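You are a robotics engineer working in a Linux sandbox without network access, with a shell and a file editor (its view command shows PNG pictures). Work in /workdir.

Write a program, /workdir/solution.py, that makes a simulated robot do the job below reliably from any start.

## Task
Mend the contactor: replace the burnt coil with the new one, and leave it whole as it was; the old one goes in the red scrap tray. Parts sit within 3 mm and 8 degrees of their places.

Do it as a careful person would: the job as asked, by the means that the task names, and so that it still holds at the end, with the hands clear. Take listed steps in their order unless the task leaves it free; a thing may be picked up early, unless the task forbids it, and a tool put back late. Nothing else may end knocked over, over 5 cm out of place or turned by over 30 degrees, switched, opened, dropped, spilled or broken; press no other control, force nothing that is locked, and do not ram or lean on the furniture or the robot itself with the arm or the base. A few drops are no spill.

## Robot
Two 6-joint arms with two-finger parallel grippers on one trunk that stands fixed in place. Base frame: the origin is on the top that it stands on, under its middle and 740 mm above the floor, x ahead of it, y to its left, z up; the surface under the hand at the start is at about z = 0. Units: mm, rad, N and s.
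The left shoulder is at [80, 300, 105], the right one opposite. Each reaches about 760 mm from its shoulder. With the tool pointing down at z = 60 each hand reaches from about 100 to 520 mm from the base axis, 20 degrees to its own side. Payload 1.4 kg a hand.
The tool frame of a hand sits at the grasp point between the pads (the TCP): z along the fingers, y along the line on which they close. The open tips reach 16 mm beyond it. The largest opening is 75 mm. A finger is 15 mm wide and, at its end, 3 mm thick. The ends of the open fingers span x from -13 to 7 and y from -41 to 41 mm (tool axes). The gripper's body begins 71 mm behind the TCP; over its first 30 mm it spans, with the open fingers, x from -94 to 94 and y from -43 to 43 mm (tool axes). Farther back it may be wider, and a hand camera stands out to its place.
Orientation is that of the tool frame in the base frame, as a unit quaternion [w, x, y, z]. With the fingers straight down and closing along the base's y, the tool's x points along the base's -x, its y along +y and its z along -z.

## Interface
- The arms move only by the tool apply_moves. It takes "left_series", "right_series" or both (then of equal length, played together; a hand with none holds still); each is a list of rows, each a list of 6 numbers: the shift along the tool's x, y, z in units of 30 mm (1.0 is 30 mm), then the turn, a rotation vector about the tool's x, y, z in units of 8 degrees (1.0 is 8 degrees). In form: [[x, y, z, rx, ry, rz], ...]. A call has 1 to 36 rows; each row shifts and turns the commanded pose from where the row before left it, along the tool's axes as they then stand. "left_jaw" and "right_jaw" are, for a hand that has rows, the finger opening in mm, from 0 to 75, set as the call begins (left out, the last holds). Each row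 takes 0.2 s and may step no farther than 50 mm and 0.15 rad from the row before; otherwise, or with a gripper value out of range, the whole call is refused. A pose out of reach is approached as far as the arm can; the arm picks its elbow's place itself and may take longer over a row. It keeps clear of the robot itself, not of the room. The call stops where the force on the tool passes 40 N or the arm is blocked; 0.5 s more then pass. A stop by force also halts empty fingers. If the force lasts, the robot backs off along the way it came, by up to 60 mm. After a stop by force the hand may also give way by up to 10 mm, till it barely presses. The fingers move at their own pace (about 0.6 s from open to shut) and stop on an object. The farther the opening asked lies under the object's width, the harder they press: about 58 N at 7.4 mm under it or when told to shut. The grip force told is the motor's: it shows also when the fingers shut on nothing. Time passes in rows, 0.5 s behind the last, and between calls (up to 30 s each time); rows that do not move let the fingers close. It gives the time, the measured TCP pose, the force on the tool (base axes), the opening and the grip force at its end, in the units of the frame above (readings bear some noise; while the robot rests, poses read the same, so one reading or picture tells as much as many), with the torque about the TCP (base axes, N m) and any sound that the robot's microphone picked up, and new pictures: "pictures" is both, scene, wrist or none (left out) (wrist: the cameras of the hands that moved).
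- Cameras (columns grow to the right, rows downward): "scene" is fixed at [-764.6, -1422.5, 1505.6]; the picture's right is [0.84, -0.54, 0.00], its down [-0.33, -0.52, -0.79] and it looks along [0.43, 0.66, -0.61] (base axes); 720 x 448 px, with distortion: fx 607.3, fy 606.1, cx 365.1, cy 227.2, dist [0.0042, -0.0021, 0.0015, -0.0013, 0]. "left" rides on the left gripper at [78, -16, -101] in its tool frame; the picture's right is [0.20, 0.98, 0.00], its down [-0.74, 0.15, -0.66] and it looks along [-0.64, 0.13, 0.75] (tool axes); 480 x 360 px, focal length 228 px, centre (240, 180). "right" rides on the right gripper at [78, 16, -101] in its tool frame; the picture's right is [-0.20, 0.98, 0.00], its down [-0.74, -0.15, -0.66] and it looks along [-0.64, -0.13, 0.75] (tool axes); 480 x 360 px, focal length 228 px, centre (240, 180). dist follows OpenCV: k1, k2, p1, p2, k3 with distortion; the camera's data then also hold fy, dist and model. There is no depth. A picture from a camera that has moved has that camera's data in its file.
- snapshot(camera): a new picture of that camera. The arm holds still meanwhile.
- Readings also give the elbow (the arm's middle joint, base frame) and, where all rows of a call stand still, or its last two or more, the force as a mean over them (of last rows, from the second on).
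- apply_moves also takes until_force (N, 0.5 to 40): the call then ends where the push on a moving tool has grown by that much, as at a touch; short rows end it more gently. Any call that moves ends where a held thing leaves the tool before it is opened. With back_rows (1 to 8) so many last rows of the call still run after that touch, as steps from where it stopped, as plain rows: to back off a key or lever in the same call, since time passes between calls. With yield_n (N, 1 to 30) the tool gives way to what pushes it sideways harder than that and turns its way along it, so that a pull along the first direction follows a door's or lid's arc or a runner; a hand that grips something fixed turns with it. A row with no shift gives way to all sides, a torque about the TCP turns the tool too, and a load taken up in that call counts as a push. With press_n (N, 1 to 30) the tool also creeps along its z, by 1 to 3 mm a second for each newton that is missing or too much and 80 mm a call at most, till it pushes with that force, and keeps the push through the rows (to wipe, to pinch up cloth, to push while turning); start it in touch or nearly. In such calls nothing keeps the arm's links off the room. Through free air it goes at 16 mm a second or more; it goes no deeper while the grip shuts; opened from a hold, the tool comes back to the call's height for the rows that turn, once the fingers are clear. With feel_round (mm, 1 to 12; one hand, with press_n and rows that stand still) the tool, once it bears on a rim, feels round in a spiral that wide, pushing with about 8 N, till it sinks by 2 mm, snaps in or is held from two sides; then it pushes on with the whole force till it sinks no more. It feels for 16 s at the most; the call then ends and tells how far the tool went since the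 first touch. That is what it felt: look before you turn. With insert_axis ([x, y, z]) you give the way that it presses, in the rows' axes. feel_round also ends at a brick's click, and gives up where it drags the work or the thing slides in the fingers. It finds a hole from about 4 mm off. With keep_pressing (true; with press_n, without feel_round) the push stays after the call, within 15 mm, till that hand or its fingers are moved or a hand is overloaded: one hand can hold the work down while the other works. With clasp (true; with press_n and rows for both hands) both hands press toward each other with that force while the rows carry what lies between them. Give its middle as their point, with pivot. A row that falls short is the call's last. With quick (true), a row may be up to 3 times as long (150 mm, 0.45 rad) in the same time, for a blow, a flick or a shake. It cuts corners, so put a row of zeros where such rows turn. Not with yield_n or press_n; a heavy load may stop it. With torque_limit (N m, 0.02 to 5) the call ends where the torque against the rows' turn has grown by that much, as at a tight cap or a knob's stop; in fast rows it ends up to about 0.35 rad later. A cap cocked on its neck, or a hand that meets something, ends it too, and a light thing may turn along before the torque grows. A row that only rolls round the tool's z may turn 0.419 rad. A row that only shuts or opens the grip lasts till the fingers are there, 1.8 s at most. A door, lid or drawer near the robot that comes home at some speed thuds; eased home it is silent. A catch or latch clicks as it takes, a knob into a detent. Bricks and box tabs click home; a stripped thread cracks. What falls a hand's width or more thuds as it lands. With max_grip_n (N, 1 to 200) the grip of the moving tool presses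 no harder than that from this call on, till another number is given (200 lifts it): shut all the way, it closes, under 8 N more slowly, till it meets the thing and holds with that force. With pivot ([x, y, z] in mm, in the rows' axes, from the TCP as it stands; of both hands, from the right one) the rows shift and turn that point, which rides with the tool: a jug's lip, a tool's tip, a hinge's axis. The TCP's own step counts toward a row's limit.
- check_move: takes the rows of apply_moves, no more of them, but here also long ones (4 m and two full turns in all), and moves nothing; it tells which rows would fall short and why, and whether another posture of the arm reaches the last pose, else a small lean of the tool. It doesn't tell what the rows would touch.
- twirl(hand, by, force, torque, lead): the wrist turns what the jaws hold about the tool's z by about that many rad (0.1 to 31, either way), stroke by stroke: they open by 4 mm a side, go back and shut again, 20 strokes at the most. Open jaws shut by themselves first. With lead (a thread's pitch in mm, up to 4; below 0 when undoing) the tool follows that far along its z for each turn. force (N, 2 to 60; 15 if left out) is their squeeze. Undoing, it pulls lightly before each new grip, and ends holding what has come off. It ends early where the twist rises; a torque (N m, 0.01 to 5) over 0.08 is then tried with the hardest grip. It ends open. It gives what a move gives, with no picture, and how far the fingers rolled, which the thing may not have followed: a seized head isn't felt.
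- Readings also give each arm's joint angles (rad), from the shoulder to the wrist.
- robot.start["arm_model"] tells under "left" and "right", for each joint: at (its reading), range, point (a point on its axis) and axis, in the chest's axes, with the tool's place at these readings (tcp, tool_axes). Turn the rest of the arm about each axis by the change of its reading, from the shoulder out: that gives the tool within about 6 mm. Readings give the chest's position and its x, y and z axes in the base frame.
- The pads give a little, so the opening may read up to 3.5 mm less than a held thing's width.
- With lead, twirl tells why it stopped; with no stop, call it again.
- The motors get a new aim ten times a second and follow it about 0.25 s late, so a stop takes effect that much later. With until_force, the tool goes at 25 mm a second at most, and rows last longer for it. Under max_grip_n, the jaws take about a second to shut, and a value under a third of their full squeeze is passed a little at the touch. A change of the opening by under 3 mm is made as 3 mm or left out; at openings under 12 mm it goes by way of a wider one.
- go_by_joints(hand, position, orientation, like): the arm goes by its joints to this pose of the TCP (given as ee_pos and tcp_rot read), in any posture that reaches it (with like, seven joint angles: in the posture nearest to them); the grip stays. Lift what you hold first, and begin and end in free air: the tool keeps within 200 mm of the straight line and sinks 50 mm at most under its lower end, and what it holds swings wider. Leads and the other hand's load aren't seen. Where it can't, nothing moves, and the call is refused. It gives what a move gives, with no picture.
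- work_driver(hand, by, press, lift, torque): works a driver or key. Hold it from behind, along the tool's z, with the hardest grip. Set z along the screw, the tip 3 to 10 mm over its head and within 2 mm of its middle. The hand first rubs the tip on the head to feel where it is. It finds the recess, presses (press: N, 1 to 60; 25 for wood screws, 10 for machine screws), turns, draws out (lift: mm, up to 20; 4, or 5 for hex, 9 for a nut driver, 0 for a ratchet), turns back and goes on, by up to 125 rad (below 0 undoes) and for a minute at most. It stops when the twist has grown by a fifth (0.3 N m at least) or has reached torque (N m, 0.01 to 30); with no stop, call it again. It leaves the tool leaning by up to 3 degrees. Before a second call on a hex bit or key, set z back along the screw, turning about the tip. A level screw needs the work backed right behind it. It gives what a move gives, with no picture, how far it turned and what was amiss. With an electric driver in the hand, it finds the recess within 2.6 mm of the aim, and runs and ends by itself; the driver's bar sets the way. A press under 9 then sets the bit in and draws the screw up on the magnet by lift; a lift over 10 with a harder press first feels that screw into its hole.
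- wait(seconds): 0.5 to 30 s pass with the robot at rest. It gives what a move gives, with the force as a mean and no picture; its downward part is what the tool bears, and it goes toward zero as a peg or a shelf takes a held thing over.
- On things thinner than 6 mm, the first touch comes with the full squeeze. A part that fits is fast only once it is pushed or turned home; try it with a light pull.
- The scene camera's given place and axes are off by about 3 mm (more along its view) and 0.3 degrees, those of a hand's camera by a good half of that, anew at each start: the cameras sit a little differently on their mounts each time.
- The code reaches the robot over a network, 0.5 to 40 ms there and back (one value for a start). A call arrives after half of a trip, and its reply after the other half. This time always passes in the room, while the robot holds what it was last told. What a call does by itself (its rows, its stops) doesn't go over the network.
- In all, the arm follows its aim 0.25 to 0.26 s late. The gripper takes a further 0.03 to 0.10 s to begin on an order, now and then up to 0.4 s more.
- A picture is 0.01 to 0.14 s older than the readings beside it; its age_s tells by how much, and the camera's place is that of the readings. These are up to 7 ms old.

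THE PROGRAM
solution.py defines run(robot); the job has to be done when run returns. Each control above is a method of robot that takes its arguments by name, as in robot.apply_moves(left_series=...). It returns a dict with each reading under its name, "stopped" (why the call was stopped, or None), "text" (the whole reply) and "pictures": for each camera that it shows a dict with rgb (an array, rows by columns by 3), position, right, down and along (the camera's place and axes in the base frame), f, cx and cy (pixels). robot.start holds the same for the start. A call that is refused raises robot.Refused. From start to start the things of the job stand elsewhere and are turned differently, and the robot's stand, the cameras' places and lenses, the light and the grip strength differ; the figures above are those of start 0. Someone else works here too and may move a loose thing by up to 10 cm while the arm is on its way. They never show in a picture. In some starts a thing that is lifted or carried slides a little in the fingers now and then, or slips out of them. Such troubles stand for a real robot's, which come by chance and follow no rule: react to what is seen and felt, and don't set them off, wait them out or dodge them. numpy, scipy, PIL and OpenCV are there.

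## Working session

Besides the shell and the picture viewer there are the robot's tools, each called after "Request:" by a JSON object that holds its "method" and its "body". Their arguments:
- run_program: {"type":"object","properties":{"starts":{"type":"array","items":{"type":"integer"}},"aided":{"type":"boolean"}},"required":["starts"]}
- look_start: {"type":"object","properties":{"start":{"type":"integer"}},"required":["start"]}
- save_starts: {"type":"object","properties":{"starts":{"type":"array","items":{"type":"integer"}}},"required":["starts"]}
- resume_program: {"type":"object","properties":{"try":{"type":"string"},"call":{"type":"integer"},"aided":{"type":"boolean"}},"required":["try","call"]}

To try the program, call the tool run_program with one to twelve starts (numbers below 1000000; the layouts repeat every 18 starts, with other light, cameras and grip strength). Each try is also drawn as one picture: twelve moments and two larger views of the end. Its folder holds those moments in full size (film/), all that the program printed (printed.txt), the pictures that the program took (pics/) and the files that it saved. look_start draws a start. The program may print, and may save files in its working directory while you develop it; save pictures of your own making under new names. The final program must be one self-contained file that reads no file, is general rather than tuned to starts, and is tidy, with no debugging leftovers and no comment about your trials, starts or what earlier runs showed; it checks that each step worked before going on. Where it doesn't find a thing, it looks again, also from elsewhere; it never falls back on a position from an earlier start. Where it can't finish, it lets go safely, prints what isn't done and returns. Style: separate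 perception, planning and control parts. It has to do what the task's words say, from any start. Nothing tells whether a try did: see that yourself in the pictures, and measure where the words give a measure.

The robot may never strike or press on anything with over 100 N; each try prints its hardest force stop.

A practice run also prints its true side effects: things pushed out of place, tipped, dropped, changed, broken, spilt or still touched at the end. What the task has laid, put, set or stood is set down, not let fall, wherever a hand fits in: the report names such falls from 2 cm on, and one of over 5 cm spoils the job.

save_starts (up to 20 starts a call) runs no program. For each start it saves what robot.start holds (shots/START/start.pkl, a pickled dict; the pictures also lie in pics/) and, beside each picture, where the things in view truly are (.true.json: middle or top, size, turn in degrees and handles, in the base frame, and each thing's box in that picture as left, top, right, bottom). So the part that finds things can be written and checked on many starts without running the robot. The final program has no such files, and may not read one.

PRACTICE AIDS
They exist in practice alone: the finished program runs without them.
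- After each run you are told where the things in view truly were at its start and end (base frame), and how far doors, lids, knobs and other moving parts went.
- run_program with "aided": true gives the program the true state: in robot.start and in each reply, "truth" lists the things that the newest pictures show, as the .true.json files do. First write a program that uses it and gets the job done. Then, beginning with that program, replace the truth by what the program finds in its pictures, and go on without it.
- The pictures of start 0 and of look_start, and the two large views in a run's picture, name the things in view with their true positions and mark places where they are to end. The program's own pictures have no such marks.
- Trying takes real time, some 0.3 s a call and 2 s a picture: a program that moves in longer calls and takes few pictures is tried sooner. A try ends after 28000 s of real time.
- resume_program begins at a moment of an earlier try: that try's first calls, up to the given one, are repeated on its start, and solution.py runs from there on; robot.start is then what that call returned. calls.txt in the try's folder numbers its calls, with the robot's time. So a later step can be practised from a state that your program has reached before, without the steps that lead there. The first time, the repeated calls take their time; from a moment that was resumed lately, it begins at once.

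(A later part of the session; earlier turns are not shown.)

```bash
cd /workdir; sed -n 290,585p src/2_perception.py
```

```text
@lru_cache
def aspects(shape):
    """For each of the sights, points with their materials: 120 on a shape, and 40 just round it."""
    cells, found = np.argwhere(np.ones((26, 26))), []
    for sight in SIGHTS:
        outline = (shape.corners - shape.centre) @ sight[:, :2]
        spots = outline.min(0) + (cells / cells.max() * 1.2 - .1) * np.ptp(outline, axis=0)
        eye = shape.centre + 3000 * sight[:, 2]
        rays = shape.centre + spots @ sight[:, :2].T - eye
        depth, materials = cast(eye, rays, [Body(shape)])
        hit = np.isfinite(depth)
        gap, nearest = cKDTree(cells[hit]).query(cells)
        materials[~hit] = np.bincount(materials[hit]).argmax()
        chosen = [np.flatnonzero(mask)[np.linspace(0, mask.sum() - 1, count).astype(int)]
                  for mask, count in ((hit, 120), ((gap > 1.1) & (gap < 3), 40))]
        found.append(np.c_[eye + rays * depth[hit][nearest, None], materials][np.r_[*chosen]])
    return np.float32(found)[..., :3], np.int16(found)[..., 3]


class ColourMatcher:
    """Rates poses of a model by the colours that one view has there.

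    Other bodies are masked out, but for the ground: those on which the thing may lie."""

    def __init__(self, view, shape, others, ground):
        self.view, self.shape = view, shape
        depth, behind = view.paint(lambda rays: cast(view.eye, rays, ground)).transpose(2, 0, 1)
        explained = np.take_along_axis(view.odds, behind.astype(int)[None], 0).clip(0)
        self.odds = np.pad(view.odds - explained * (behind != BENCH), ((0, 0), (1, 1), (1, 1)))
        self.depth = np.pad(np.where(view.blocked(others), 0, depth), 1)
        self.foreign = np.pad((behind == BENCH) & (view.tones[..., 1] < .16) & bool(ground), 1)

    def rate(self, frames):
        """For some poses: the mean log odds of the model's colours, less those just round it, and
        the share of the model that shows."""
        if len(frames) > 2000:
            return np.hstack([self.rate(half) for half in np.array_split(frames, 2)])
        towards = (self.view.eye - apply(frames, self.shape.centre[None])) @ frames[:, :3, :3]
        sight = (towards[:, 0] @ SIGHTS[:, :, 2].T).argmax(1)
        points, materials = (values[sight] for values in aspects(self.shape))
        pixels, depth = self.view.project(apply(frames, points))
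        column, row = np.moveaxis(np.clip(pixels + 1.5, 0, self.view.size + 1).astype(int), 2, 0)
        shows = (depth > 5) & (depth < self.depth[row, column] + 5)
        odds = self.odds[materials, row, column] * shows
        off_the_bench = ((4 * self.foreign[row, column] - 2) * shows)[:, 120:].mean(1).clip(0)
        return np.array([odds[:, :120].mean(1) - odds[:, 120:].clip(0).mean(1) / 2 - off_the_bench,
                         shows[:, :120].mean(1)])


class Terrain:
    """The heights of the bench and of some bodies on it."""

    def __init__(self, bodies):
        self.heights = np.zeros((1200, 1200), np.float32)
        solids = [apply(body.pose, solid) for body in bodies for solid in body.shape.solids]
        for solid in sorted(solids, key=lambda solid: solid[:, 2].max()):
            cv2.fillConvexPoly(self.heights, cv2.convexHull(self._cells(solid)), solid[:, 2].max())

    @staticmethod
    def _cells(points):
        return (points[..., :2] / 1.5 + 600.5).clip(0, 1199).astype(np.int32)

    def settle(self, shape, frames):
        """The poses in which a shape comes to rest if it is lowered from some poses and let tip."""
        if len(frames) > 2000:
            return np.concatenate([self.settle(shape, half) for half in np.array_split(frames, 2)])
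        turns, middles = frames[:, :3, :3].copy(), apply(frames, shape.mass_centre[None])
        todo = np.arange(len(frames))
        for step in (0, .25, .2, .2, .15, .1, .07, .05, .03, .02, .01, .005, 0):
            arms = (shape.skin - shape.mass_centre) @ turns[todo].transpose(0, 2, 1)
            column, row = np.moveaxis(self._cells(middles[todo] + arms), 2, 0)
            needs = self.heights[row, column] - arms[..., 2]
            level, give = needs.max(1, keepdims=True), 6 * step + .03
            load = np.exp((needs - level) / give)[..., None]
            load, arms = load / load.sum(1, keepdims=True), arms[..., :2]
            prop = (load * arms).sum(1, keepdims=True)
            stiffness = (load * (arms - prop)).transpose(0, 2, 1) @ (arms - prop) / give
            lean = np.linalg.solve(stiffness + np.eye(2), prop.transpose(0, 2, 1))[..., 0]
            lean *= np.minimum(1, step / (np.linalg.norm(lean, axis=1, keepdims=True) + 1e-9))
            turns[todo] = rot(np.c_[lean[:, 1], -lean[:, 0], 0 * level]) @ turns[todo]
            moved, middles[todo, :, 2] = np.abs(middles[todo, :, 2] - level)[:, 0], level
            todo = todo if len(todo) < len(frames) or step else todo[moved > .5]
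            if not len(todo):
                break
        return pose(turns, middles[:, 0] - turns @ shape.mass_centre)


def grid(step, reach):
    """Level shifts on a square grid, up to so many steps each way."""
    line = np.arange(-reach, reach + 1) * step
    return np.array([(x, y, 0) for x in line for y in line])


def turns(degrees):
    """Upright poses over the origin, at some headings."""
    return upright(yaw=np.radians(degrees))


def strewn(middle, radius, stances=np.eye(4)[None], yaw=0, swing=np.pi):
    """Some stances, strewn all over a disc, at headings that lie within a swing of a yaw."""
    count = int(np.clip(radius ** 2 / 5, 300 + 300 * swing, 12000) * np.sqrt(len(stances)))
    area, bearing, turn = np.random.default_rng(0).random((3, count))
    x, y = radius * np.sqrt(area) * [np.cos(2 * np.pi * bearing), np.sin(2 * np.pi * bearing)]
    places = upright(middle[0] + x, middle[1] + y, 0, yaw + swing * (2 * turn - 1))
    return places @ np.resize(stances, places.shape)


class Sighting(namedtuple('Sighting', 'score match')):
    """A place where a model fits, with the scores of its colours and of its edges."""

    @property
    def merit(self):
        return min(self.score, 2.5) + 6 * self.match.proof()


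class Search:
    """Looks for a model in some views: first by its colours, then by its edges.

    If a ground is given, the thing may lie anyhow on those bodies or on the bench."""

    # How a thing may be off a pose that it was tried in: the spreads of its turn and of its shift.
    ON_THE_BENCH = scatter((.006, .006, .12), (12, 12, 1.5))
    PERCHED = scatter((.1, .1, .12), (6, 6, 4))

    def __init__(self, views, shape, others, ground=()):
        self.views, self.shape, self.bodies = views, shape, [*others, *ground]
        self.matchers = [ColourMatcher(view, shape, others, ground) for view in views]
        self.terrain = Terrain(ground) if ground else None
        self.step, self.swing = min(shape.size / 12, 15), 15 / shape.size   # of a small variation
        self.random = np.random.default_rng(0)

    def _rate(self, frames):
        return sum(matcher.rate(frames)[0] for matcher in self.matchers)

    def _promise(self, frames):
        """Like their rates, but poses that hardly show in any view are not worth following up."""
        rates, shares = sum(matcher.rate(frames) for matcher in self.matchers)
        return rates - 6 * (.5 - shares).clip(0)

    def _settle(self, frames):
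        return self.terrain.settle(self.shape, frames) if self.terrain else frames

    def _shaken(self, frames, count, spread):
        """Variants of each of some poses. The first variant is the pose itself."""
        shakes = spread * self.random.normal(size=(3, count, 1)) * (np.arange(count) > 0)[:, None]
        middles = apply(frames, self.shape.centre[None]).T[:2]
        places = upright(*middles + self.step * shakes[:2], 0, self.swing * shakes[2])
        return self._settle((places @ upright(*-middles) @ frames).reshape(-1, 4, 4))

    def _leaders(self, frames, count):
        """The best of some poses: no two alike, and not all in one place."""
        scores, chosen = self._promise(frames), []
        middles, axes = apply(frames, self.shape.centre[None])[:, 0], frames[:, :3, :3]
        for _ in range(count):
            best = scores.argmax()
            apart = np.linalg.norm(middles - middles[best], axis=1)
            agree = (axes * axes[best]).sum(1)
            scores[apart < self.shape.size] -= .5 / count
            scores[(apart < 2.4 * self.step) & (agree[:, 2] > .9)
                   & (np.abs(agree[:, 0]) > np.cos(2 * self.swing))] = -np.inf
            chosen.append(frames[best])
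        return np.array(chosen)

    def breed(self, seeds, count):
        """The poses in which the colours fit best, bred from some seeds."""
        frames = self._leaders(self._settle(seeds), 3 * count)
        for spread in (1, .6, .3):
            trials = self._shaken(frames, 30, spread)
            best = self._promise(trials).reshape(30, -1).argmax(0)
            frames = trials.reshape(30, -1, 4, 4)[best, np.arange(len(frames))]
        return self._leaders(frames, count)

    def _sightings(self, score, frame):
        """A lying thing is fitted to all views jointly; for a standing one, any view will do."""
        flat = any(np.abs((frame - stance)[2] * (15, 15, 15, 1)).max() < .7
                   for stance in self.shape.stances) if self.terrain else True
        doubt = self.ON_THE_BENCH if flat else self.PERCHED
        matches = [fit_jointly(views, self.shape, frame, doubt, self.bodies)
                   for views in ([self.views] if self.terrain else [[view] for view in self.views])]
        if len(self.views) == 1:
            score = self._rate(matches[0].pose[None])[0]
        return [Sighting(score, match) for match in matches]

    def _lookalikes(self, frame):
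        """Poses that may be mistaken for one: turned half round or, if it may lie, rolled over."""
        if not self.terrain:
            return [levelled(near) for near in self._shaken(frame @ turns((0, 180)), 5, 1)]
        shape, centre = self.shape, apply(frame, self.shape.centre)
        rolled = np.array([twisted(frame, np.r_[roll * frame[:3, 0], 0, 0, 0], centre)
                           for roll in np.radians((0, 90, 180, 270))])
        level, flatly = max(0, shape.levels(frame)[0]), copy(self)
        flat, flatly.terrain = [shape.settled(near, level) for near in rolled], None
        bred = [flatly.breed(strewn(centre, shape.size / 2.5, stance[None]), 2)
                for stance in raised(shape.distinct_stances, level * (level < 12))]
        return np.concatenate([self._shaken(rolled, 4, .7), flat, *bred])

    def locate(self, seeds, hints=(), known=None):
        """The best sighting. Hints are poses that are tried as they are, and so is the known pose,
        whose side up, place and heading get the benefit of the doubt."""
        def merit(sighting):
            frame = sighting.match.pose
            if known is None or not lie_alike(known, frame):
                return sighting.merit
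            return sighting.merit + .4 + .5 * in_place(known, frame, 13)

        frames = np.array([*self.breed(seeds, 14 if self.terrain else 7), *hints,
                           *([] if known is None else [known])])
        found = [Sighting(-9, Match(np.eye(4), 0, None, 0))]
        for score, frame in zip(self._rate(frames), frames):
            found += self._sightings(score, frame) if score > -.5 else []
        best = max(found, key=merit)
        for frame in self._lookalikes(best.match.pose) if best.merit > 0 else ():
            found += self._sightings(best.score, frame)
        return max(found, key=merit)


def recognise(view, shape, guess, doubt, others):
    """Fit a standing model from a guess. Unless that is sure, search all round for a better fit."""
    centre, wide = apply(guess, shape.centre), doubt + scatter(.02, 8)
    best = track(view, shape, guess, doubt, others, 2)
    blur = np.sqrt(np.trace(doubt[3:, 3:])) * view.scale_at(centre)
    if best.quality > .7 and blur < 5:
        return best

    def merit(match):
        twist = twist_between(guess, match.pose, centre)
        near, far = (twist @ np.linalg.solve(spread, twist) for spread in (doubt, wide))
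        return (match.quality - .4) * match.support - min(near, 8) - far

    seeds = strewn(centre, 45, yaw=heading(guess), swing=.1)
    for start in [guess, *Search([view], shape, others).breed(seeds, 4)]:
        best = max(best, fit(view, shape, start, wide, others, (10, 7, 4, 2.5, 1.5)), key=merit)
    for _ in range(4):
        last = best
        for shift in np.r_[5 * np.eye(3), -5 * np.eye(3), [(12, 0, 0), (-12, 0, 0)]]:
            best = max(best, fit(view, shape, last.pose @ upright(*shift), wide, others), key=merit)
        if best.quality < last.quality + .02:
            break
    return best


def slid_poses(view, shape, tool, held):
    """Poses into which a part may have slid from its pose in a tool's frame: straight down, or
    anyhow between the pads, if the picture has edges where its own would then be."""
    down = apply(inv(tool), backed(tool, -1)[:3, 3])
    straight = [tool @ pose(rot([0, turn, 0]), slide * down) @ held
                for turn, slide in product((-.3, -.15, 0, .15, .3), range(0, 28, 3))]
    turn, x, z = lattice((-20, -24, -6), (20, 24, 36), 2).T
    anyhow = tool @ pose(rot(np.outer(turn, (0, .02, 0))), np.c_[x, 0 * x, z]) @ held
    halfway = tool @ upright(z=15) @ held
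    points, normals, weights = (values[::3] for values in edge_points(view, shape, halfway, ())[:3])
    pixels = view.project(apply(anyhow @ inv(halfway), points))[0]
    return [*straight, *anyhow[(view.edginess(pixels, normals) @ weights).argsort()[-20:]]]


def right_way_up(name, frame, views, others):
    """A part's pose, turned over if its streaks say so in the last view that shows their place."""
    shape, (on_top, places, least) = SHAPES[name], STREAKS[name]
    for view in views[::-1]:
        sight = apply(inv(frame), view.eye) - shape.centre
        top_shows, near = sight[2] > 0, np.linalg.norm(sight) < min(340, 1.8 * abs(sight[2]))
        points = apply(frame, np.array([
            (x + aside, y, shape.high[2] * top_shows)
            for aside, x, y in product((-3, 0, 3), places, range(-6, 7))]))
        if near and view.sees(points, others).all():
            light = tone(view.colours(view.project(points[None])[0]))[..., 0]
            darker = (.5, -1, .5) @ light.reshape(3, len(places), -1).mean(2)
            streaked = darker.clip(0).mean() > least
            wrong = streaked != (top_shows == on_top)
            return frame @ twisted(np.eye(4), np.r_[np.pi * wrong, [0] * 5], shape.centre)
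    return frame


class Calibration:
    """A Kalman filter for the contactor's place and the errors of the joints and cameras.

    The contactor is fixed to the bench, so each picture of it tells where that camera is."""

    CONTACTOR = slice(0, 3)
    CAMERA = {'scene': slice(3, 9), 'left': slice(9, 15), 'right': slice(15, 21)}
    ARM = {'left': slice(21, 27), 'right': slice(27, 33)}

    def __init__(self):
        mount, arm = [.004] * 3 + [1.5] * 3, [.022, .012, .016, .025, .03, .045]
        spreads = [.2, 30, 30] + [.006] * 3 + [4] * 3 + 2 * mount + 2 * arm
        self.state, self.covariance = np.zeros(33), np.diag(np.square(spreads))

    @property
    def contactor(self):
        yaw, x, y = self.state[self.CONTACTOR]
        return upright(x, y, 0, yaw)

    def put_contactor(self, frame):
        self.state[self.CONTACTOR] = heading(frame), *frame[:2, 3]

    def joint_errors(self, side):
```

```bash
cd /workdir/dev; sh lg 032_start92 0 12 220 | head -40; echo ......; sh lg 032_start92 104 165 220
```

```text
[ 0] > survey
[ 0] locate leaflet standing r329 merit 5.8 score 2.16 q 0.68 n 232 [584.41 228.94 5.69] yaw -3.9 tilt 1.0 up [0.02 0. 1. ] ERR [1.5 9. 6.2] yaw 2.1 3.7s
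[ 1] move left 12r d=[ 143.7 -100.79 -69.13] -> [223.8 261. 185.9] F[ 0.9 -0.8 2.1] w75.0 g0.1 
[ 2] move right 12r d=[140.88 102.11 -67.92] -> [ 229.1 -262.1 184.3] F[0.3 0.1 0.5] w75.0 g0.2 
[ 5] locate contactor standing r379 merit 6.0 score 3.46 q 0.64 n 386 [358.21 101.67 8.63] yaw 2.1 tilt 1.1 up [ 0.01 -0.02 1. ] 6.9s
[ 5] view scene a=True q=0.61 n=364 innov [-0.21 0.3 -1.88] [-7.2 -2.94 -2.24] True mah 0/89 q0=0.62
[ 5] view right a=False q=0.10 n=103 innov [0. 0. 0.] [0. 0. 0.] None
[ 5] view left a=True q=0.63 n=389 innov [-0.98 -0.5 1.88] [5.51 3.29 8.66] True mah 2/97 q0=0.64
[ 5] locate leaflet standing r329 merit 6.2 score 3.54 q 0.75 n 142 [549.77 228.64 -41.21] yaw -3.5 tilt 3.8 up [-0.06 -0.03 1. ] ERR [-23.2 9.7 -41. ] yaw 2.2 3.6s
[ 5] locate scrap tray standing r419 merit 5.3 score 1.59 q 0.72 n 175 [ 362.8 -167.04 -21.98] yaw 2.6 tilt 4.0 up [-0.06 -0.03 1. ] ERR [ -8.4 1.7 -22. ] yaw 2.3 2.7s
[ 5] locate new coil standing r419 merit 5.4 score 2.29 q 0.61 n 162 [166.11 163.7 -0.7 ] yaw 154.7 tilt 0.1 up [-0. 0. 1.] ERR [ 0.6 -0.1 -0.6] yaw -0.7 4.2s
[ 5] > bring cover bench
[ 5] > take cover bench
[ 5] > approach cover bench
[ 5] > choose cover bench
[ 5] transfers ['cover', 'bench'] 6 plans 0.6s
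[ 5] plan cost 4.2 left w58 grip-tilt 20 bench target [350.84 281.87 0. ] yaw 0.0 tilt 0.0
[ 5] plan cost 5.3 left w58 grip-tilt 35 bench target [350.84 281.87 0. ] yaw 0.0 tilt 0.0
[ 5] > feasible left
[ 6] move right 12r d=[ 77.78 -128.33 -29.17] -> [ 209.7 -404. 183.5] F[-0.6 1. -0.5] w75.0 g0.0 
[ 8] move left 13r d=[-167.03 -81.44 49.96] -> [353.3 102.4 182.6] F[-1. 1.4 -1.3] w75.0 g0.0 
[ 9] view left a=True q=0.75 n=394 innov [-0.51 -0.64 -0.25] [-3.85 -5.43 0.07] True mah 3/145 q0=0.75
[ 9] sits cover True q 0.73 n 261 rel [ 0.41 0.04 -0.39] [ 0.01 -0.18 -0.06] ERR [ 0.3 0. -0.3] yaw -0.1
[ 9] > feasible left
[ 11] move left 5r d=[17.38 -3.54 16.7 ] -> [348.9 95.6 160.5] F[ 1.7 -0.2 0.3] w75.0 g0.1 
[ 11] > feel_down
[ 12] move left 7r d=[ 4.43 2.6 15.82] -> [350. 96. 144.] F[ 0.8 -1.9 -0.2] w75.0 g0.2 
......
[104] move right 6r d=[ 4.97 -0.57 10.4 ] -> [365.2 85.8 53.3] F[ 0.5 2.9 -0.5] w63.9 g0.0 
[105] view right a=True q=0.58 n=594 innov [-0.44 0.66 -0.57] [ 0.59 0.29 -0.38] True mah 6/91 q0=0.59
[105] > grasp burnt coil
[106] move right 4r d=[0. 0. 0.] {'right_jaw': 36.0} -> [365.8 87.6 52.9] F[0.9 0.8 0.4] w45.3 g48.4 
[106] > rise 48.42 25
[107] move right 6r d=[ -9.34 -1.24 -18.64] -> [363.5 85.4 74.1] F[-2. -1.8 -1.7] w45.3 g48.4 
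[108] move right 7r d=[-11.58 -3.53 -19.82] -> [362.5 83.1 98.5] F[-1.5 -2.4 -2.3] w45.3 g48.5 
[109] move right 4r d=[-2.26 2.9 -1.26] -> [363.4 85.8 100.2] F[-1.1 -3.2 -2.8] w45.3 g49.2 
[110] view right a=True q=0.67 n=428 innov [-0.13 0.27 -0.03] [-2.38 -0.1 2.34] True mah 7/120 q0=0.69
[110] held burnt coil True q 0.49 n 209 change [0.12 0.3 0.02] [ 0.04 -0.88 1.37] rel [-0.18 -0.64 77.33] [-0.34 0.67 0.1 ] ERR [1. 0.5 0.4] yaw 1.1
[110] > rise 2.4322684738454114
[110] > put_down scrap tray right
[110] > carry right
[111] move right 23r d=[ 142.95 -174.48 -8.3 ] -> [ 361.4 -182.8 88.9] F[ 1.7 -0.3 -0.1] w45.3 g48.1 
[112] view right a=False q=0.18 n=32 innov [0. 0. 0.] [0. 0. 0.] None
[112] held burnt coil True q 0.40 n 207 change [-0.01 -0.25 0.06] [-0.4 -0.72 0.25] rel [ 3.58 -280.69 65.47] [ 0.75 4.48 91.18] ERR [-2.6 4.9 -6.5] yaw 1.3
[112] > check_tray right
[113] view scene a=True q=0.64 n=273 innov [ 0.08 -0. -0.47] [ 0.15 -0.31 -0.11] True mah 1/97 q0=0.65
[113] locate scrap tray standing r25 merit 5.1 score 1.43 q 0.69 n 236 [ 372.54 -193.89 7.61] yaw -88.6 tilt 1.3 up [0.02 0.01 1. ] ERR [ -5.6 -34.6 7.6] yaw 0.1 1.9s
[113] locate scrap tray standing r159 merit 5.4 score 1.41 q 0.75 n 221 [ 374.36 -201.55 5.98] yaw 91.6 tilt 0.9 up [-0.01 -0.01 1. ] ERR [ -3.8 -42.5 6. ] yaw 0.3 2.3s
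[113] TROUBLE Trouble('the scrap tray has been moved')
[113] > recover
[113] > back_off left
[114] move left 4r d=[-2.15 1.15 -1.51] -> [214.8 401.5 189.6] F[ 0.8 0.2 -0.1] w37.5 g0.1 
[114] > rise -26.037153623436467
[114] > back_off right
[115] move right 4r d=[0.92 0.06 0.92] -> [ 361. -182.7 89. ] F[-0.8 -0.3 -1.5] w45.3 g48.7 
[115] > rise 2.3157591435821843 25
[115] > unload right
[116] view right a=False q=0.14 n=31 innov [0. 0. 0.] [0. 0. 0.] None
[116] held burnt coil True q 0.41 n 206 change [ 0.04 0.06 -0.06] [ 0.16 -0.02 -0.06] rel [ 3.24 -280.24 64.94] [ 0.96 4.91 91.24] ERR [-2.8 5.4 -7. ] yaw 1.4
[116] unloadings [] 4 plans 5.3s
[116] plan cost 6.8 right w45 grip-tilt 31 scrap tray target [ 374.34 -201.51 9. ] yaw 1.6 tilt 0.9
[116] plan cost 8.2 right w45 grip-tilt 31 scrap tray target [ 374.47 -209.36 26.63] yaw -87.7 tilt 66.5
[116] > feasible right
[117] > put_down scrap tray right
[117] > carry right
[118] move right 19r d=[ 19.65 -11.24 -4.61] -> [ 368.2 -220.5 85.8] F[ 0.6 0.1 -0.8] w45.3 g48.3 
[119] view right a=False q=0.00 n=0 innov [0. 0. 0.] [0. 0. 0.] None
[119] held burnt coil True q 0.37 n 209 change [0.1 0.11 0.07] [ 0.56 -0.6 -0.27] rel [ 13.31 -313.3 64.21] [-0.81 0.57 0.94] ERR [ 1.5 2.9 -7.7] yaw 0.9
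[119] > check_tray right
[120] view scene a=True q=0.65 n=273 innov [-0.04 -0.02 -0.47] [ 1. 0.52 -0.97] True mah 0/97 q0=0.65
[120] locate scrap tray standing r25 merit 5.4 score 1.02 q 0.87 n 161 [ 375.92 -156.95 -9. ] yaw 0.9 tilt 1.4 up [-0.02 -0.01 1. ] ERR [-0.1 2.3 -9. ] yaw -0.3 1.3s
[120] locate scrap tray standing r159 merit 4.5 score 1.03 q 0.67 n 182 [ 358.11 -167.14 -0.75] yaw 0.5 tilt 0.6 up [-0.01 -0.01 1. ] ERR [-18.5 -7.6 -0.7] yaw -0.8 1.5s
[120] TROUBLE Trouble('the scrap tray has been moved')
[120] > recover
[120] > back_off left
[121] move left 4r d=[-0.44 -1.09 -1.24] -> [214.4 401.4 190.3] F[1.2 0.2 0.7] w37.5 g0.0 
[121] > rise -26.78163638227727
[121] > back_off right
[122] move right 4r d=[ 1.36 -0.02 0.23] -> [ 368.2 -220.2 85.7] F[-0.5 -0.3 -0.2] w45.3 g48.5 
[122] > rise 2.0741705994593147 25
[122] > unload right
[123] view right a=False q=0.00 n=0 innov [0. 0. 0.] [0. 0. 0.] None
[123] held burnt coil True q 0.39 n 209 change [-0.09 -0. 0.16] [ 0.14 -0.73 -0.04] rel [ 13.11 -313.69 63.4 ] [-0.76 0.73 0.93] ERR [ 1.3 2.5 -8.5] yaw 0.9
[123] unloadings [] 4 plans 0.3s
[123] plan cost 6.9 right w45 grip-tilt 31 scrap tray target [ 376.14 -142.84 11.4 ] yaw -92.1 tilt 66.7
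[123] plan cost 6.9 right w45 grip-tilt 31 scrap tray target [ 375.99 -156.92 -5.98] yaw 90.9 tilt 1.4
[123] > feasible right
[124] > put_down scrap tray right
[124] > carry right
[125] move right 22r d=[20.56 58.19 -6.86] -> [ 376. -178.6 91.3] F[-2.4 0. -0.6] w45.3 g49.0 
[126] view right a=False q=0.00 n=0 innov [0. 0. 0.] [0. 0. 0.] None
[126] held burnt coil True q 0.58 n 203 change [ 0.24 0.28 -0.12] [ 0.74 -0.03 -0.21] rel [ 21.45 -256.84 79.28] [ 50.47 52.01 -80.18] ERR [ -2.5 5.4 -10.5] yaw -3.4
[126] > check_tray right
[127] view scene a=True q=0.65 n=273 innov [-0.03 -0.03 -0.32] [ 0.25 0. -0.22] True mah 0/96 q0=0.65
[127] locate scrap tray standing r25 merit 5.4 score 1.12 q 0.82 n 192 [ 368.12 -155.03 -9.7 ] yaw 0.9 tilt 2.8 up [-0.05 -0.01 1. ] ERR [-7.1 4.5 -9.7] yaw -0.3 1.6s
[127] locate scrap tray standing r159 merit 5.4 score 1.14 q 0.82 n 193 [ 368.12 -154.98 -9.77] yaw 0.9 tilt 2.8 up [-0.05 -0.01 1. ] ERR [-7.1 4.5 -9.8] yaw -0.3 2.2s
[128] move right 4r d=[ 4.03 -10.94 5.05] -> [ 368.7 -175.5 89.1] F[ 1.5 -1. -0.2] w45.3 g48.0 
[128] > set_down
[128] > feel_down
[129] move right 9r d=[-16.67 0.61 19.01] -> [ 368.9 -175.8 70.6] F[ 1.4 -0.3 0.7] w45.3 g48.4 
[130] move right 7r d=[-9.2 0.04 13.1 ] -> [ 369.6 -175.4 54.8] F[ 0.7 -0.4 -0.1] w45.3 g48.6 
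[131] move right 7r d=[-8.64 -0.02 12.74] -> [ 369. -175.6 41.7] F[-0.9 -0.3 2.7] w45.3 g48.1 
[132] move right 5r d=[-3.97 -0.36 6.17] -> [ 369.4 -173.2 42.3] F[-1.1 -1.6 5.6] w45.3 g48.3 
[133] move right 4r d=[-2.96 0.1 4.03] -> [ 370.1 -172.1 43. ] F[-1.1 -1.2 7.1] w45.3 g48.6 
[133] TROUBLE Trouble('the burnt coil did not come to rest on the scrap tray')
[133] > recover
[133] > back_off left
[134] move left 4r d=[ 0.17 0.12 -0.97] -> [214.1 401.1 191.3] F[ 0. -0.8 0.4] w37.5 g0.0 
[134] > rise -27.550815431084033
[134] > back_off right
[135] move right 7r d=[ 11.47 3.94 -14.66] -> [ 370.6 -172.5 43.4] F[-0.2 -0.5 -1. ] w45.3 g48.7 
[135] > rise 50.713191483549934 25
[136] move right 6r d=[ 13.67 1.82 -17.9 ] -> [ 370.2 -172.8 59.4] F[-0.8 -0.5 -2. ] w45.3 g48.4 
[137] move right 6r d=[ 13.41 -0.56 -13.55] -> [ 369.8 -172.1 77.3] F[ 0.1 -0.8 -2.2] w45.3 g48.4 
[138] move right 6r d=[ 8.44 0.9 -15.17] -> [ 371.5 -173. 94.3] F[-0.9 0.3 -2.5] w45.3 g49.1 
[138] > unload right
[139] view right a=False q=0.00 n=0 innov [0. 0. 0.] [0. 0. 0.] None
[139] held burnt coil True q 0.56 n 204 change [-0.05 -0.05 -0.02] [-0.2 -0.01 -0.03] rel [ 16.07 -250.1 82.15] [ 52.17 53.82 -79.88] ERR [ -3.9 6.9 -11.2] yaw -3.8
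[139] unloadings [] 4 plans 0.4s
[139] plan cost 6.6 right w45 grip-tilt 31 scrap tray target [ 368.87 -140.88 10.61] yaw -95.4 tilt 66.8
[139] plan cost 6.8 right w45 grip-tilt 31 scrap tray target [ 368.27 -154.95 -6.75] yaw 90.9 tilt 2.8
[139] > feasible right
[140] > put_down scrap tray right
[140] > carry right
[141] move right 4r d=[-4.51 -4.31 4.11] -> [ 367.3 -174. 93.3] F[-1.3 -0.6 -1.9] w45.3 g48.5 
[142] view right a=False q=0.00 n=0 innov [0. 0. 0.] [0. 0. 0.] None
[142] held burnt coil True q 0.57 n 204 change [ 0.01 -0.09 0.03] [-0.27 -0. -0.15] rel [ 11.88 -251.56 80.7 ] [ 50.14 53.51 -80.17] ERR [ -3.9 7.6 -11.3] yaw -5.5
[142] > check_tray right
[143] view scene a=True q=0.65 n=273 innov [-0.03 -0.03 -0.32] [ 1.07 0.69 -1.04] True mah 0/97 q0=0.65
[143] locate scrap tray standing r25 merit 5.4 score 0.96 q 0.86 n 186 [ 368.44 -151.8 -15.27] yaw 1.2 tilt 3.5 up [-0.06 -0.01 1. ] ERR [ -7.2 4.8 -15.3] yaw 0.1 1.6s
[143] locate scrap tray standing r159 merit 5.5 score 1.06 q 0.85 n 193 [ 367.24 -150.4 -10.68] yaw 1.2 tilt 3.0 up [-0.05 -0.01 1. ] ERR [ -8.6 6.2 -10.7] yaw 0.0 1.6s
[144] move right 4r d=[ 4.32 -1.36 5.53] -> [ 368.4 -169.5 91.9] F[ 0.4 -0.3 -1.2] w45.3 g48.9 
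[144] > set_down
[144] > feel_down
[145] move right 7r d=[-13.45 1.2 14.1 ] -> [ 368. -170.1 78.2] F[0.3 0.5 0.5] w45.3 g48.2 
[146] move right 6r d=[-7.47 0.24 11.17] -> [ 367.6 -170. 63.8] F[-0.2 0.7 0. ] w45.3 g48.9 
[147] move right 6r d=[-8.18 0.52 11.27] -> [ 368.3 -169.6 49.6] F[-0.1 0.6 -1.1] w45.3 g48.7 
[148] move right 6r d=[-8.71 1.59 10.62] -> [ 368.9 -169.8 41. ] F[ 0.1 -1.5 2.9] w45.3 g48.4 
[149] move right 4r d=[-2.99 0.25 4. ] -> [ 369.6 -168.1 41.4] F[ 0. -1.4 5.2] w45.3 g48.6 
[149] TROUBLE Trouble('the burnt coil did not come to rest on the scrap tray')
[149] > recover
[149] > back_off left
[150] move left 4r d=[-0.02 -0.24 -0.9 ] -> [213.5 400.9 192.2] F[1.2 1. 0.6] w37.5 g0.0 
[150] > rise -28.479318586961853
[150] > back_off right
[151] move right 6r d=[ 9.97 2.05 -11.26] -> [ 369.6 -167.6 41.6] F[ 0.3 -0.9 -1.8] w45.3 g48.8 
[151] > rise 53.33669525706366 25
[152] move right 7r d=[ 14.26 2.12 -18.92] -> [ 370.2 -167.7 61.1] F[ 0.3 -0.7 -2. ] w45.3 g48.6 
[153] move right 6r d=[ 10.37 -0.21 -13.97] -> [ 371.2 -168.4 76.8] F[-0.5 1. -2.5] w45.3 g48.6 
[154] move right 6r d=[ 12.09 -0.74 -13.7 ] -> [ 371. -167.6 95.5] F[ 0.3 -0.2 -1.9] w45.3 g48.5 
[154] > unload right
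[155] view right a=False q=0.00 n=0 innov [0. 0. 0.] [0. 0. 0.] None
[155] held burnt coil True q 0.55 n 204 change [-0.01 0.05 -0.03] [-0.14 0.02 0.06] rel [ 15.73 -245.18 83.52] [ 51.28 54.35 -80.68] ERR [ -4.2 6.9 -10.7] yaw -6.5
[155] unloadings [] 4 plans 0.4s
[155] plan cost 6.6 right w45 grip-tilt 31 scrap tray target [ 367.98 -136.24 9.66] yaw -95.5 tilt 66.7
[155] plan cost 6.7 right w45 grip-tilt 31 scrap tray target [ 367.39 -150.36 -7.66] yaw 91.2 tilt 3.0
[155] > feasible right
[156] move left 4r d=[-3.05 -0.59 3.38] -> [216.3 398.7 187.8] F[-1.5 0.6 -1. ] w37.5 g0.0 
[157] > put_down scrap tray right
[157] > carry right
[158] view right a=False q=0.00 n=0 innov [0. 0. 0.] [0. 0. 0.] None
[158] held burnt coil True q 0.56 n 204 change [-0.03 -0.01 -0.08] [-0.11 -0.01 0.19] rel [ 15.64 -245.19 83.7 ] [ 51.3 54.3 -80.75] ERR [ -4.3 6.9 -10.6] yaw -6.5
[158] > check_tray right
[159] view scene a=True q=0.65 n=273 innov [ 0.09 -0.03 -0.1 ] [ 0.79 0.52 -0.73] True mah 0/97 q0=0.65
[159] locate scrap tray standing r25 merit 5.0 score 0.78 q 0.83 n 181 [ 367.64 -149.78 -10.64] yaw 0.7 tilt 3.1 up [-0.05 -0.01 1. ] ERR [ -8.1 5.8 -10.7] yaw 0.6 1.0s
[159] locate scrap tray standing r159 merit 5.0 score 0.78 q 0.83 n 181 [ 367.65 -149.8 -10.59] yaw 0.7 tilt 3.0 up [-0.05 -0.01 1. ] ERR [ -8.1 5.8 -10.6] yaw 0.6 1.1s
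[159] > set_down
[159] > feel_down
[160] move right 9r d=[-17.86 -2.8 21.74] -> [ 370.6 -168.2 79.1] F[-0.5 -0.1 0. ] w45.0 g49.2 
[161] move right 6r d=[-8.97 0.33 11.05] -> [ 370.6 -168.6 64.9] F[0.1 0.4 0.7] w45.0 g48.6 
[162] move right 6r d=[-7.59 0.6 10.37] -> [ 369.6 -168.3 52.6] F[-0.3 0.7 -0.2] w45.0 g48.6 
[163] move right 6r d=[-8.87 0.61 11.22] -> [ 370.2 -168.4 41.2] F[ 0.2 -1.5 2.1] w45.0 g48.3 
[164] move right 5r d=[-4.33 0.34 5.78] -> [ 370.2 -168.2 41.8] F[-1.9 -0.9 5.3] w45.3 g47.8 
[165] move right 4r d=[-2.97 0.27 4.02] -> [ 371. -167.1 42.3] F[-1.8 -0.9 7.1] w45.0 g48.7 
[165] TROUBLE Trouble('the burnt coil did not come to rest on the scrap tray')
[165] > recover
[165] > back_off left
```

```bash
cd /workdir; cat src/4_control.py
```

```text
# =============================================================================
# Control
# =============================================================================

class Hand:
    """One arm and its gripper. Postures and poses are true ones, not the motors' readings."""

    FRICTION = np.radians([.26, .5, .5, .4, .4, .38])   # how far a command has to lead its joint
    LANDING = np.radians(.12)                           # how far off a joint comes to rest
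    WEIGHTS = np.array([45, 45, 45, 1, 1, .4])          # what counts in a pose's error
    STIFFNESS = np.array([8, 8, 8, 1, 1, 1]) * 1e4      # of the joints, in N mm a rad

    def __init__(self, robot, side, calibration):
        self.robot, self.side, self.calibration = robot, side, calibration
        self.arm = Kinematics(robot.start, side)
        self.heard = ''
        self._read(robot.start)
        camera = reported_camera(robot.start['pictures'][side])
        self.mount = inv(self.arm.tool(self.reading)) @ camera
        self.command = self.reading
        self.friction, self.sag = self.FRICTION, np.zeros(6)   # both are learnt from each move
        self.load, self.load_width = None, 0
        self.load_pose = self.gripped_at = None   # in the tool frame: now, and when last held firm

    def _read(self, reply):
        self.reading = np.array(reply[f'{self.side}_joint angles'])[JOINTS]
        self.opening = reply[f'{self.side}_grip_width']
        self.squeeze = reply[f'{self.side}_finger_force']
        self.force = np.array(reply[f'{self.side}_force'])
        self.heard += str(reply.get('heard') or '')

    @property
    def joints(self):
        return self.reading + self.calibration.joint_errors(self.side)

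    @property
    def pose(self):
        return self.arm.tool(self.joints)

    @property
    def held_pose(self):
        return self.pose @ self.load_pose

    @property
    def slipped(self):
        """Whether the part that it took has left the fingers."""
        return self.load is not None and self.opening < self.load_width - 5

    def bodies(self, slack, joints=None):
        """The arm, the gripper and what it holds, as they are or in another posture."""
        joints = self.joints if joints is None else joints
        tool = self.arm.tool(joints)
        bodies = [Body(self.arm.links(joints), slack=slack),
                  Body(gripper_shape(round(self.opening)), tool, slack)]
        if self.load is not None:
            bodies.append(Body(SHAPES[self.load], tool @ self.load_pose, slack + 1))
        return bodies

    # ---- talking to the robot

    def _rows(self, commands):
        tools = self.arm.tool(np.array([self.command, *commands]))
        steps = inv(tools[:-1]) @ tools[1:]
        return np.c_[steps[:, :3, 3] / 30, rotvec(steps[:, :3, :3]) / np.radians(8)].tolist()

    def _paced(self, commands, pace):
        """Commands respaced into rows of at most pace mm, which start and end gently."""
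        commands = np.array([self.command, *commands])
        rows = np.array(self._rows(commands[1:]))
        effort = np.maximum(np.linalg.norm(rows[:, :3], axis=1) * 30 / pace,
                            np.linalg.norm(rows[:, 3:], axis=1) * 1.3)
        marks = np.r_[0, np.cumsum(effort + 1e-9)]
        count = int(marks[-1]) + 3
        speeds = np.minimum(1, np.minimum(np.arange(count), np.arange(count)[::-1]) / 3 + 1 / 3)
        at = np.cumsum(speeds) / speeds.sum() * marks[-1]
        return np.transpose([np.interp(at, marks, joint) for joint in commands.T])

    def _send(self, commands, **options):
        """Play commands, row by row. Tells whether they ran to their end."""
        commands = np.array([*commands, commands[-1]])
        for first in range(0, len(commands), 36):
            batch, before = commands[first:first + 36], self.reading
            series = {f'{self.side}_series': self._rows(batch)}
            try:
                reply = self.robot.apply_moves(**series, **options)
            except self.robot.Refused as refusal:
                raise Trouble(f'a move was refused: {refusal}') from refusal
            self._read(reply)
            self.calibration.loosen(self.side, np.abs(self.reading - before))
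            short = 'out of reach' in reply['text']
            self.command = self.reading if reply['stopped'] or short else batch[-1]
            if self.slipped:
                raise Trouble(f'the {self.load} slipped out of the fingers')
            if short:
                raise Trouble(f'the {self.side} arm cannot go where it should')
            if reply['stopped']:
                return False
        return True

    def can_follow(self, path):
        """Whether the robot finds nothing in the way of its arm along a path."""
        commands = path[np.linspace(0, len(path) - 1, min(len(path), 30)).astype(int)]
        rows = self._rows(commands - self.calibration.joint_errors(self.side))
        reply = self.robot.check_move(**{f'{self.side}_series': rows})
        return 'would fall short' not in reply['text']

    # ---- moving through free air

    def follow(self, path, pace):
        """Follow a path, leading each joint by its friction. Tells whether nothing stopped it."""
        path = np.array([self.reading, *path - self.calibration.joint_errors(self.side)])
        leads = [np.zeros(6)]
        for step in np.diff(path, axis=0):
            leads.append(np.clip(leads[-1] + 5 * step / self.friction, -1, 1))
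        commands = path[1:] + self.sag + leads[1:] * self.friction
        if not self._send(self._paced(commands, pace)):
            return False
        turned = np.abs(self.reading - path[0])
        telling = (np.abs(leads[-1]) > .95) & (turned > .003)
        error = (path[-1] - self.reading).clip(-.01, .01) * telling
        self.sag = self.sag + error * np.where(turned.max() > .15, .55, .3)
        self.friction = np.clip(self.friction + .12 * error * leads[-1],
                                .6 * self.FRICTION, 1.8 * self.FRICTION)
        return True

    def line(self, target):
        """The postures on the straight way to a tool pose."""
        start = self.pose
        twist = twist_between(start, target, start[:3, 3])
        count = int(np.linalg.norm(twist[3:]) / 2 + np.linalg.norm(twist[:3]) / .02) + 1
        path, room = self.arm.solve(np.array(
            [twisted(start, twist * i / count, start[:3, 3]) for i in range(1, count + 1)]))
        if room.min() < 0:
            raise Trouble(f'the {self.side} arm does not reach there')
        return path

    def error(self, target):
        """The weighted twist to a tool pose, about the held part's foot or the grasp point."""
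        point = (self.pose if self.load is None else self.held_pose)[:3, 3]
        return twist_between(self.pose, target, point) * self.WEIGHTS, point

    def miss(self, target):
        return np.linalg.norm(self.error(target)[0])

    def nudge(self, target):
        """Make a small correction with few joints, as each one that moves lands a little off."""
        (error, point), (_, points, axes) = self.error(target), self.arm.chain(self.joints)
        effects = (np.c_[axes, np.cross(axes, point - points)] * self.WEIGHTS).T
        choices = []
        for used in list(product((0, 1), repeat=6))[1:]:
            step = np.linalg.lstsq(effects * used, error, rcond=1e-6)[0]
            left, spread = effects @ step - error, self.LANDING * effects * used
            choices.append((np.sum(left ** 2) + np.sum(spread ** 2), step))
        step = min(choices, key=lambda choice: choice[0])[1]
        step = np.sign(step) * np.maximum(np.abs(step), 1.3 * self.LANDING) * (np.abs(step) > 1e-4)
        self.follow(self.joints + step[None], 6)

    def go(self, target, tolerance=2., pace=14):
        """Go straight to a tool pose, and correct till the readings agree."""
        for _ in range(4):
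            if self.miss(target) < tolerance:
                break
            if self.miss(target) < 4:
                self.nudge(target)
            elif not self.follow(self.line(target), pace):
                raise Trouble(f'the {self.side} hand met something')

    def rise(self, tool, height, stride=200):
        """Draw back from a tool pose as far toward a height as the arm can, stride by stride."""
        start = np.linalg.norm(self.pose[:3, 3] - tool[:3, 3])
        while height > start and self.arm.solve(backed(tool, height))[1] < .02:
            height -= 5
        strides = int(np.ceil(max(0, height - start) / stride))
        for back in np.linspace(start, height, strides + 1)[1:]:
            self.go(backed(tool, back), 3 if stride < 50 else 6, 8 if stride < 50 else 14)

    # ---- moving in touch

    def push(self, *offset):
        """Shift the command, whether or not the hand follows. Gives how far the hand has sunk."""
        height = self.pose[2, 3]
        command, room = self.arm.solve(upright(*offset) @ self.arm.tool(self.command))
        if room < 0:
            raise Trouble(f'the {self.side} arm does not reach there')
        if not self._send(self._paced([command], 6)):
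            raise Trouble(f'the {self.side} hand met something hard')
        return height - self.pose[2, 3]

    def press(self, force):
        """Load the joints so that they press straight down on the held part, and do not cock it."""
        _, points, axes = self.arm.chain(self.joints)
        torques = np.cross(axes, self.held_pose[:3, 3] - points) @ (0, 0, -force)
        self._send(self._paced([self.reading + self.sag + torques / self.STIFFNESS], 8))

    def feel_down(self, target):
        """Go down to a tool pose, in steps too short for the soft arm to press hard on anything.

        Tells whether the way was free."""
        for _ in range(16):
            steps = max(1, int(np.ceil((self.pose[2, 3] - target[2, 3]) / 16)))
            path, habits = np.array_split(self.line(target), steps)[0], (self.sag, self.friction)
            stopped = not self.follow(path, 5)
            lag = self.pose[2, 3] - self.arm.tool(path[-1])[2, 3]
            if stopped or lag > 4 and self.push(0, 0, -5) < 1.5:
                self.sag, self.friction = habits
                return False
            if steps == 1:
                return True
        return False

    def set_down(self, target):
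        """Go down to a tool pose, and on till the hand stays behind its command.

        Tells whether it does: what it holds then rests on something."""
        if not self.feel_down(target):
            return True
        lag = 0
        for _ in range(8):
            lag += 4 - self.push(0, 0, -4)
            if lag >= 5:
                return True
        return False

    def unsnap(self):
        """Pull the held part up harder and harder, giving way to the sides, till it comes off."""
        height, self.heard = self.pose[2, 3], ''
        for _ in range(18):
            self.push(*(self.force[:2] / 2).clip(-2, 2), 4)
            if 'pop' in self.heard or self.pose[2, 3] > height + 10:
                return
            if self.force[2] < -34:
                break
        name = self.load
        self.release()
        raise Trouble(f'the {name} does not come off')

    def snap(self):
        """Press the held part down harder and harder. Tells whether its catches took."""
        for force in range(12, 33, 4):
            self.press(force)
            if 'snap' in self.heard or 'click' in self.heard:
                return True
        return False

    def relax(self):
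        """Stop pushing, and stay there."""
        self._send(self._paced([self.reading + self.sag], 6))

    # ---- the fingers

    def set_jaw(self, opening):
        self._send([self.command] * 3, **{f'{self.side}_jaw': float(opening)})

    def grasp(self, name, frame, grip):
        """Close on a part at a pose, which that centres and squares between the pads."""
        self.set_jaw(grip.width - 10)
        if abs(self.opening - grip.width + 1) > 3.5 or self.squeeze < 8:
            raise Trouble(f'the fingers did not close on the {name}')
        held = inv(self.pose) @ frame
        _, across, _, middle = (held @ grip.pose)[:3].T
        square = np.r_[np.cross(across * np.sign(across[1]), (0, 1, 0)), 0, -middle[1], 0]
        self.load, self.load_width = name, self.opening
        self.load_pose = self.gripped_at = twisted(held, square, middle)

    def release(self):
        """Open the fingers. Gives the pose in which the part was left."""
        self.relax()
        frame, self.load = self.held_pose, None
        self.set_jaw(jaw_gap(self.load_width + 1))
        return frame
```

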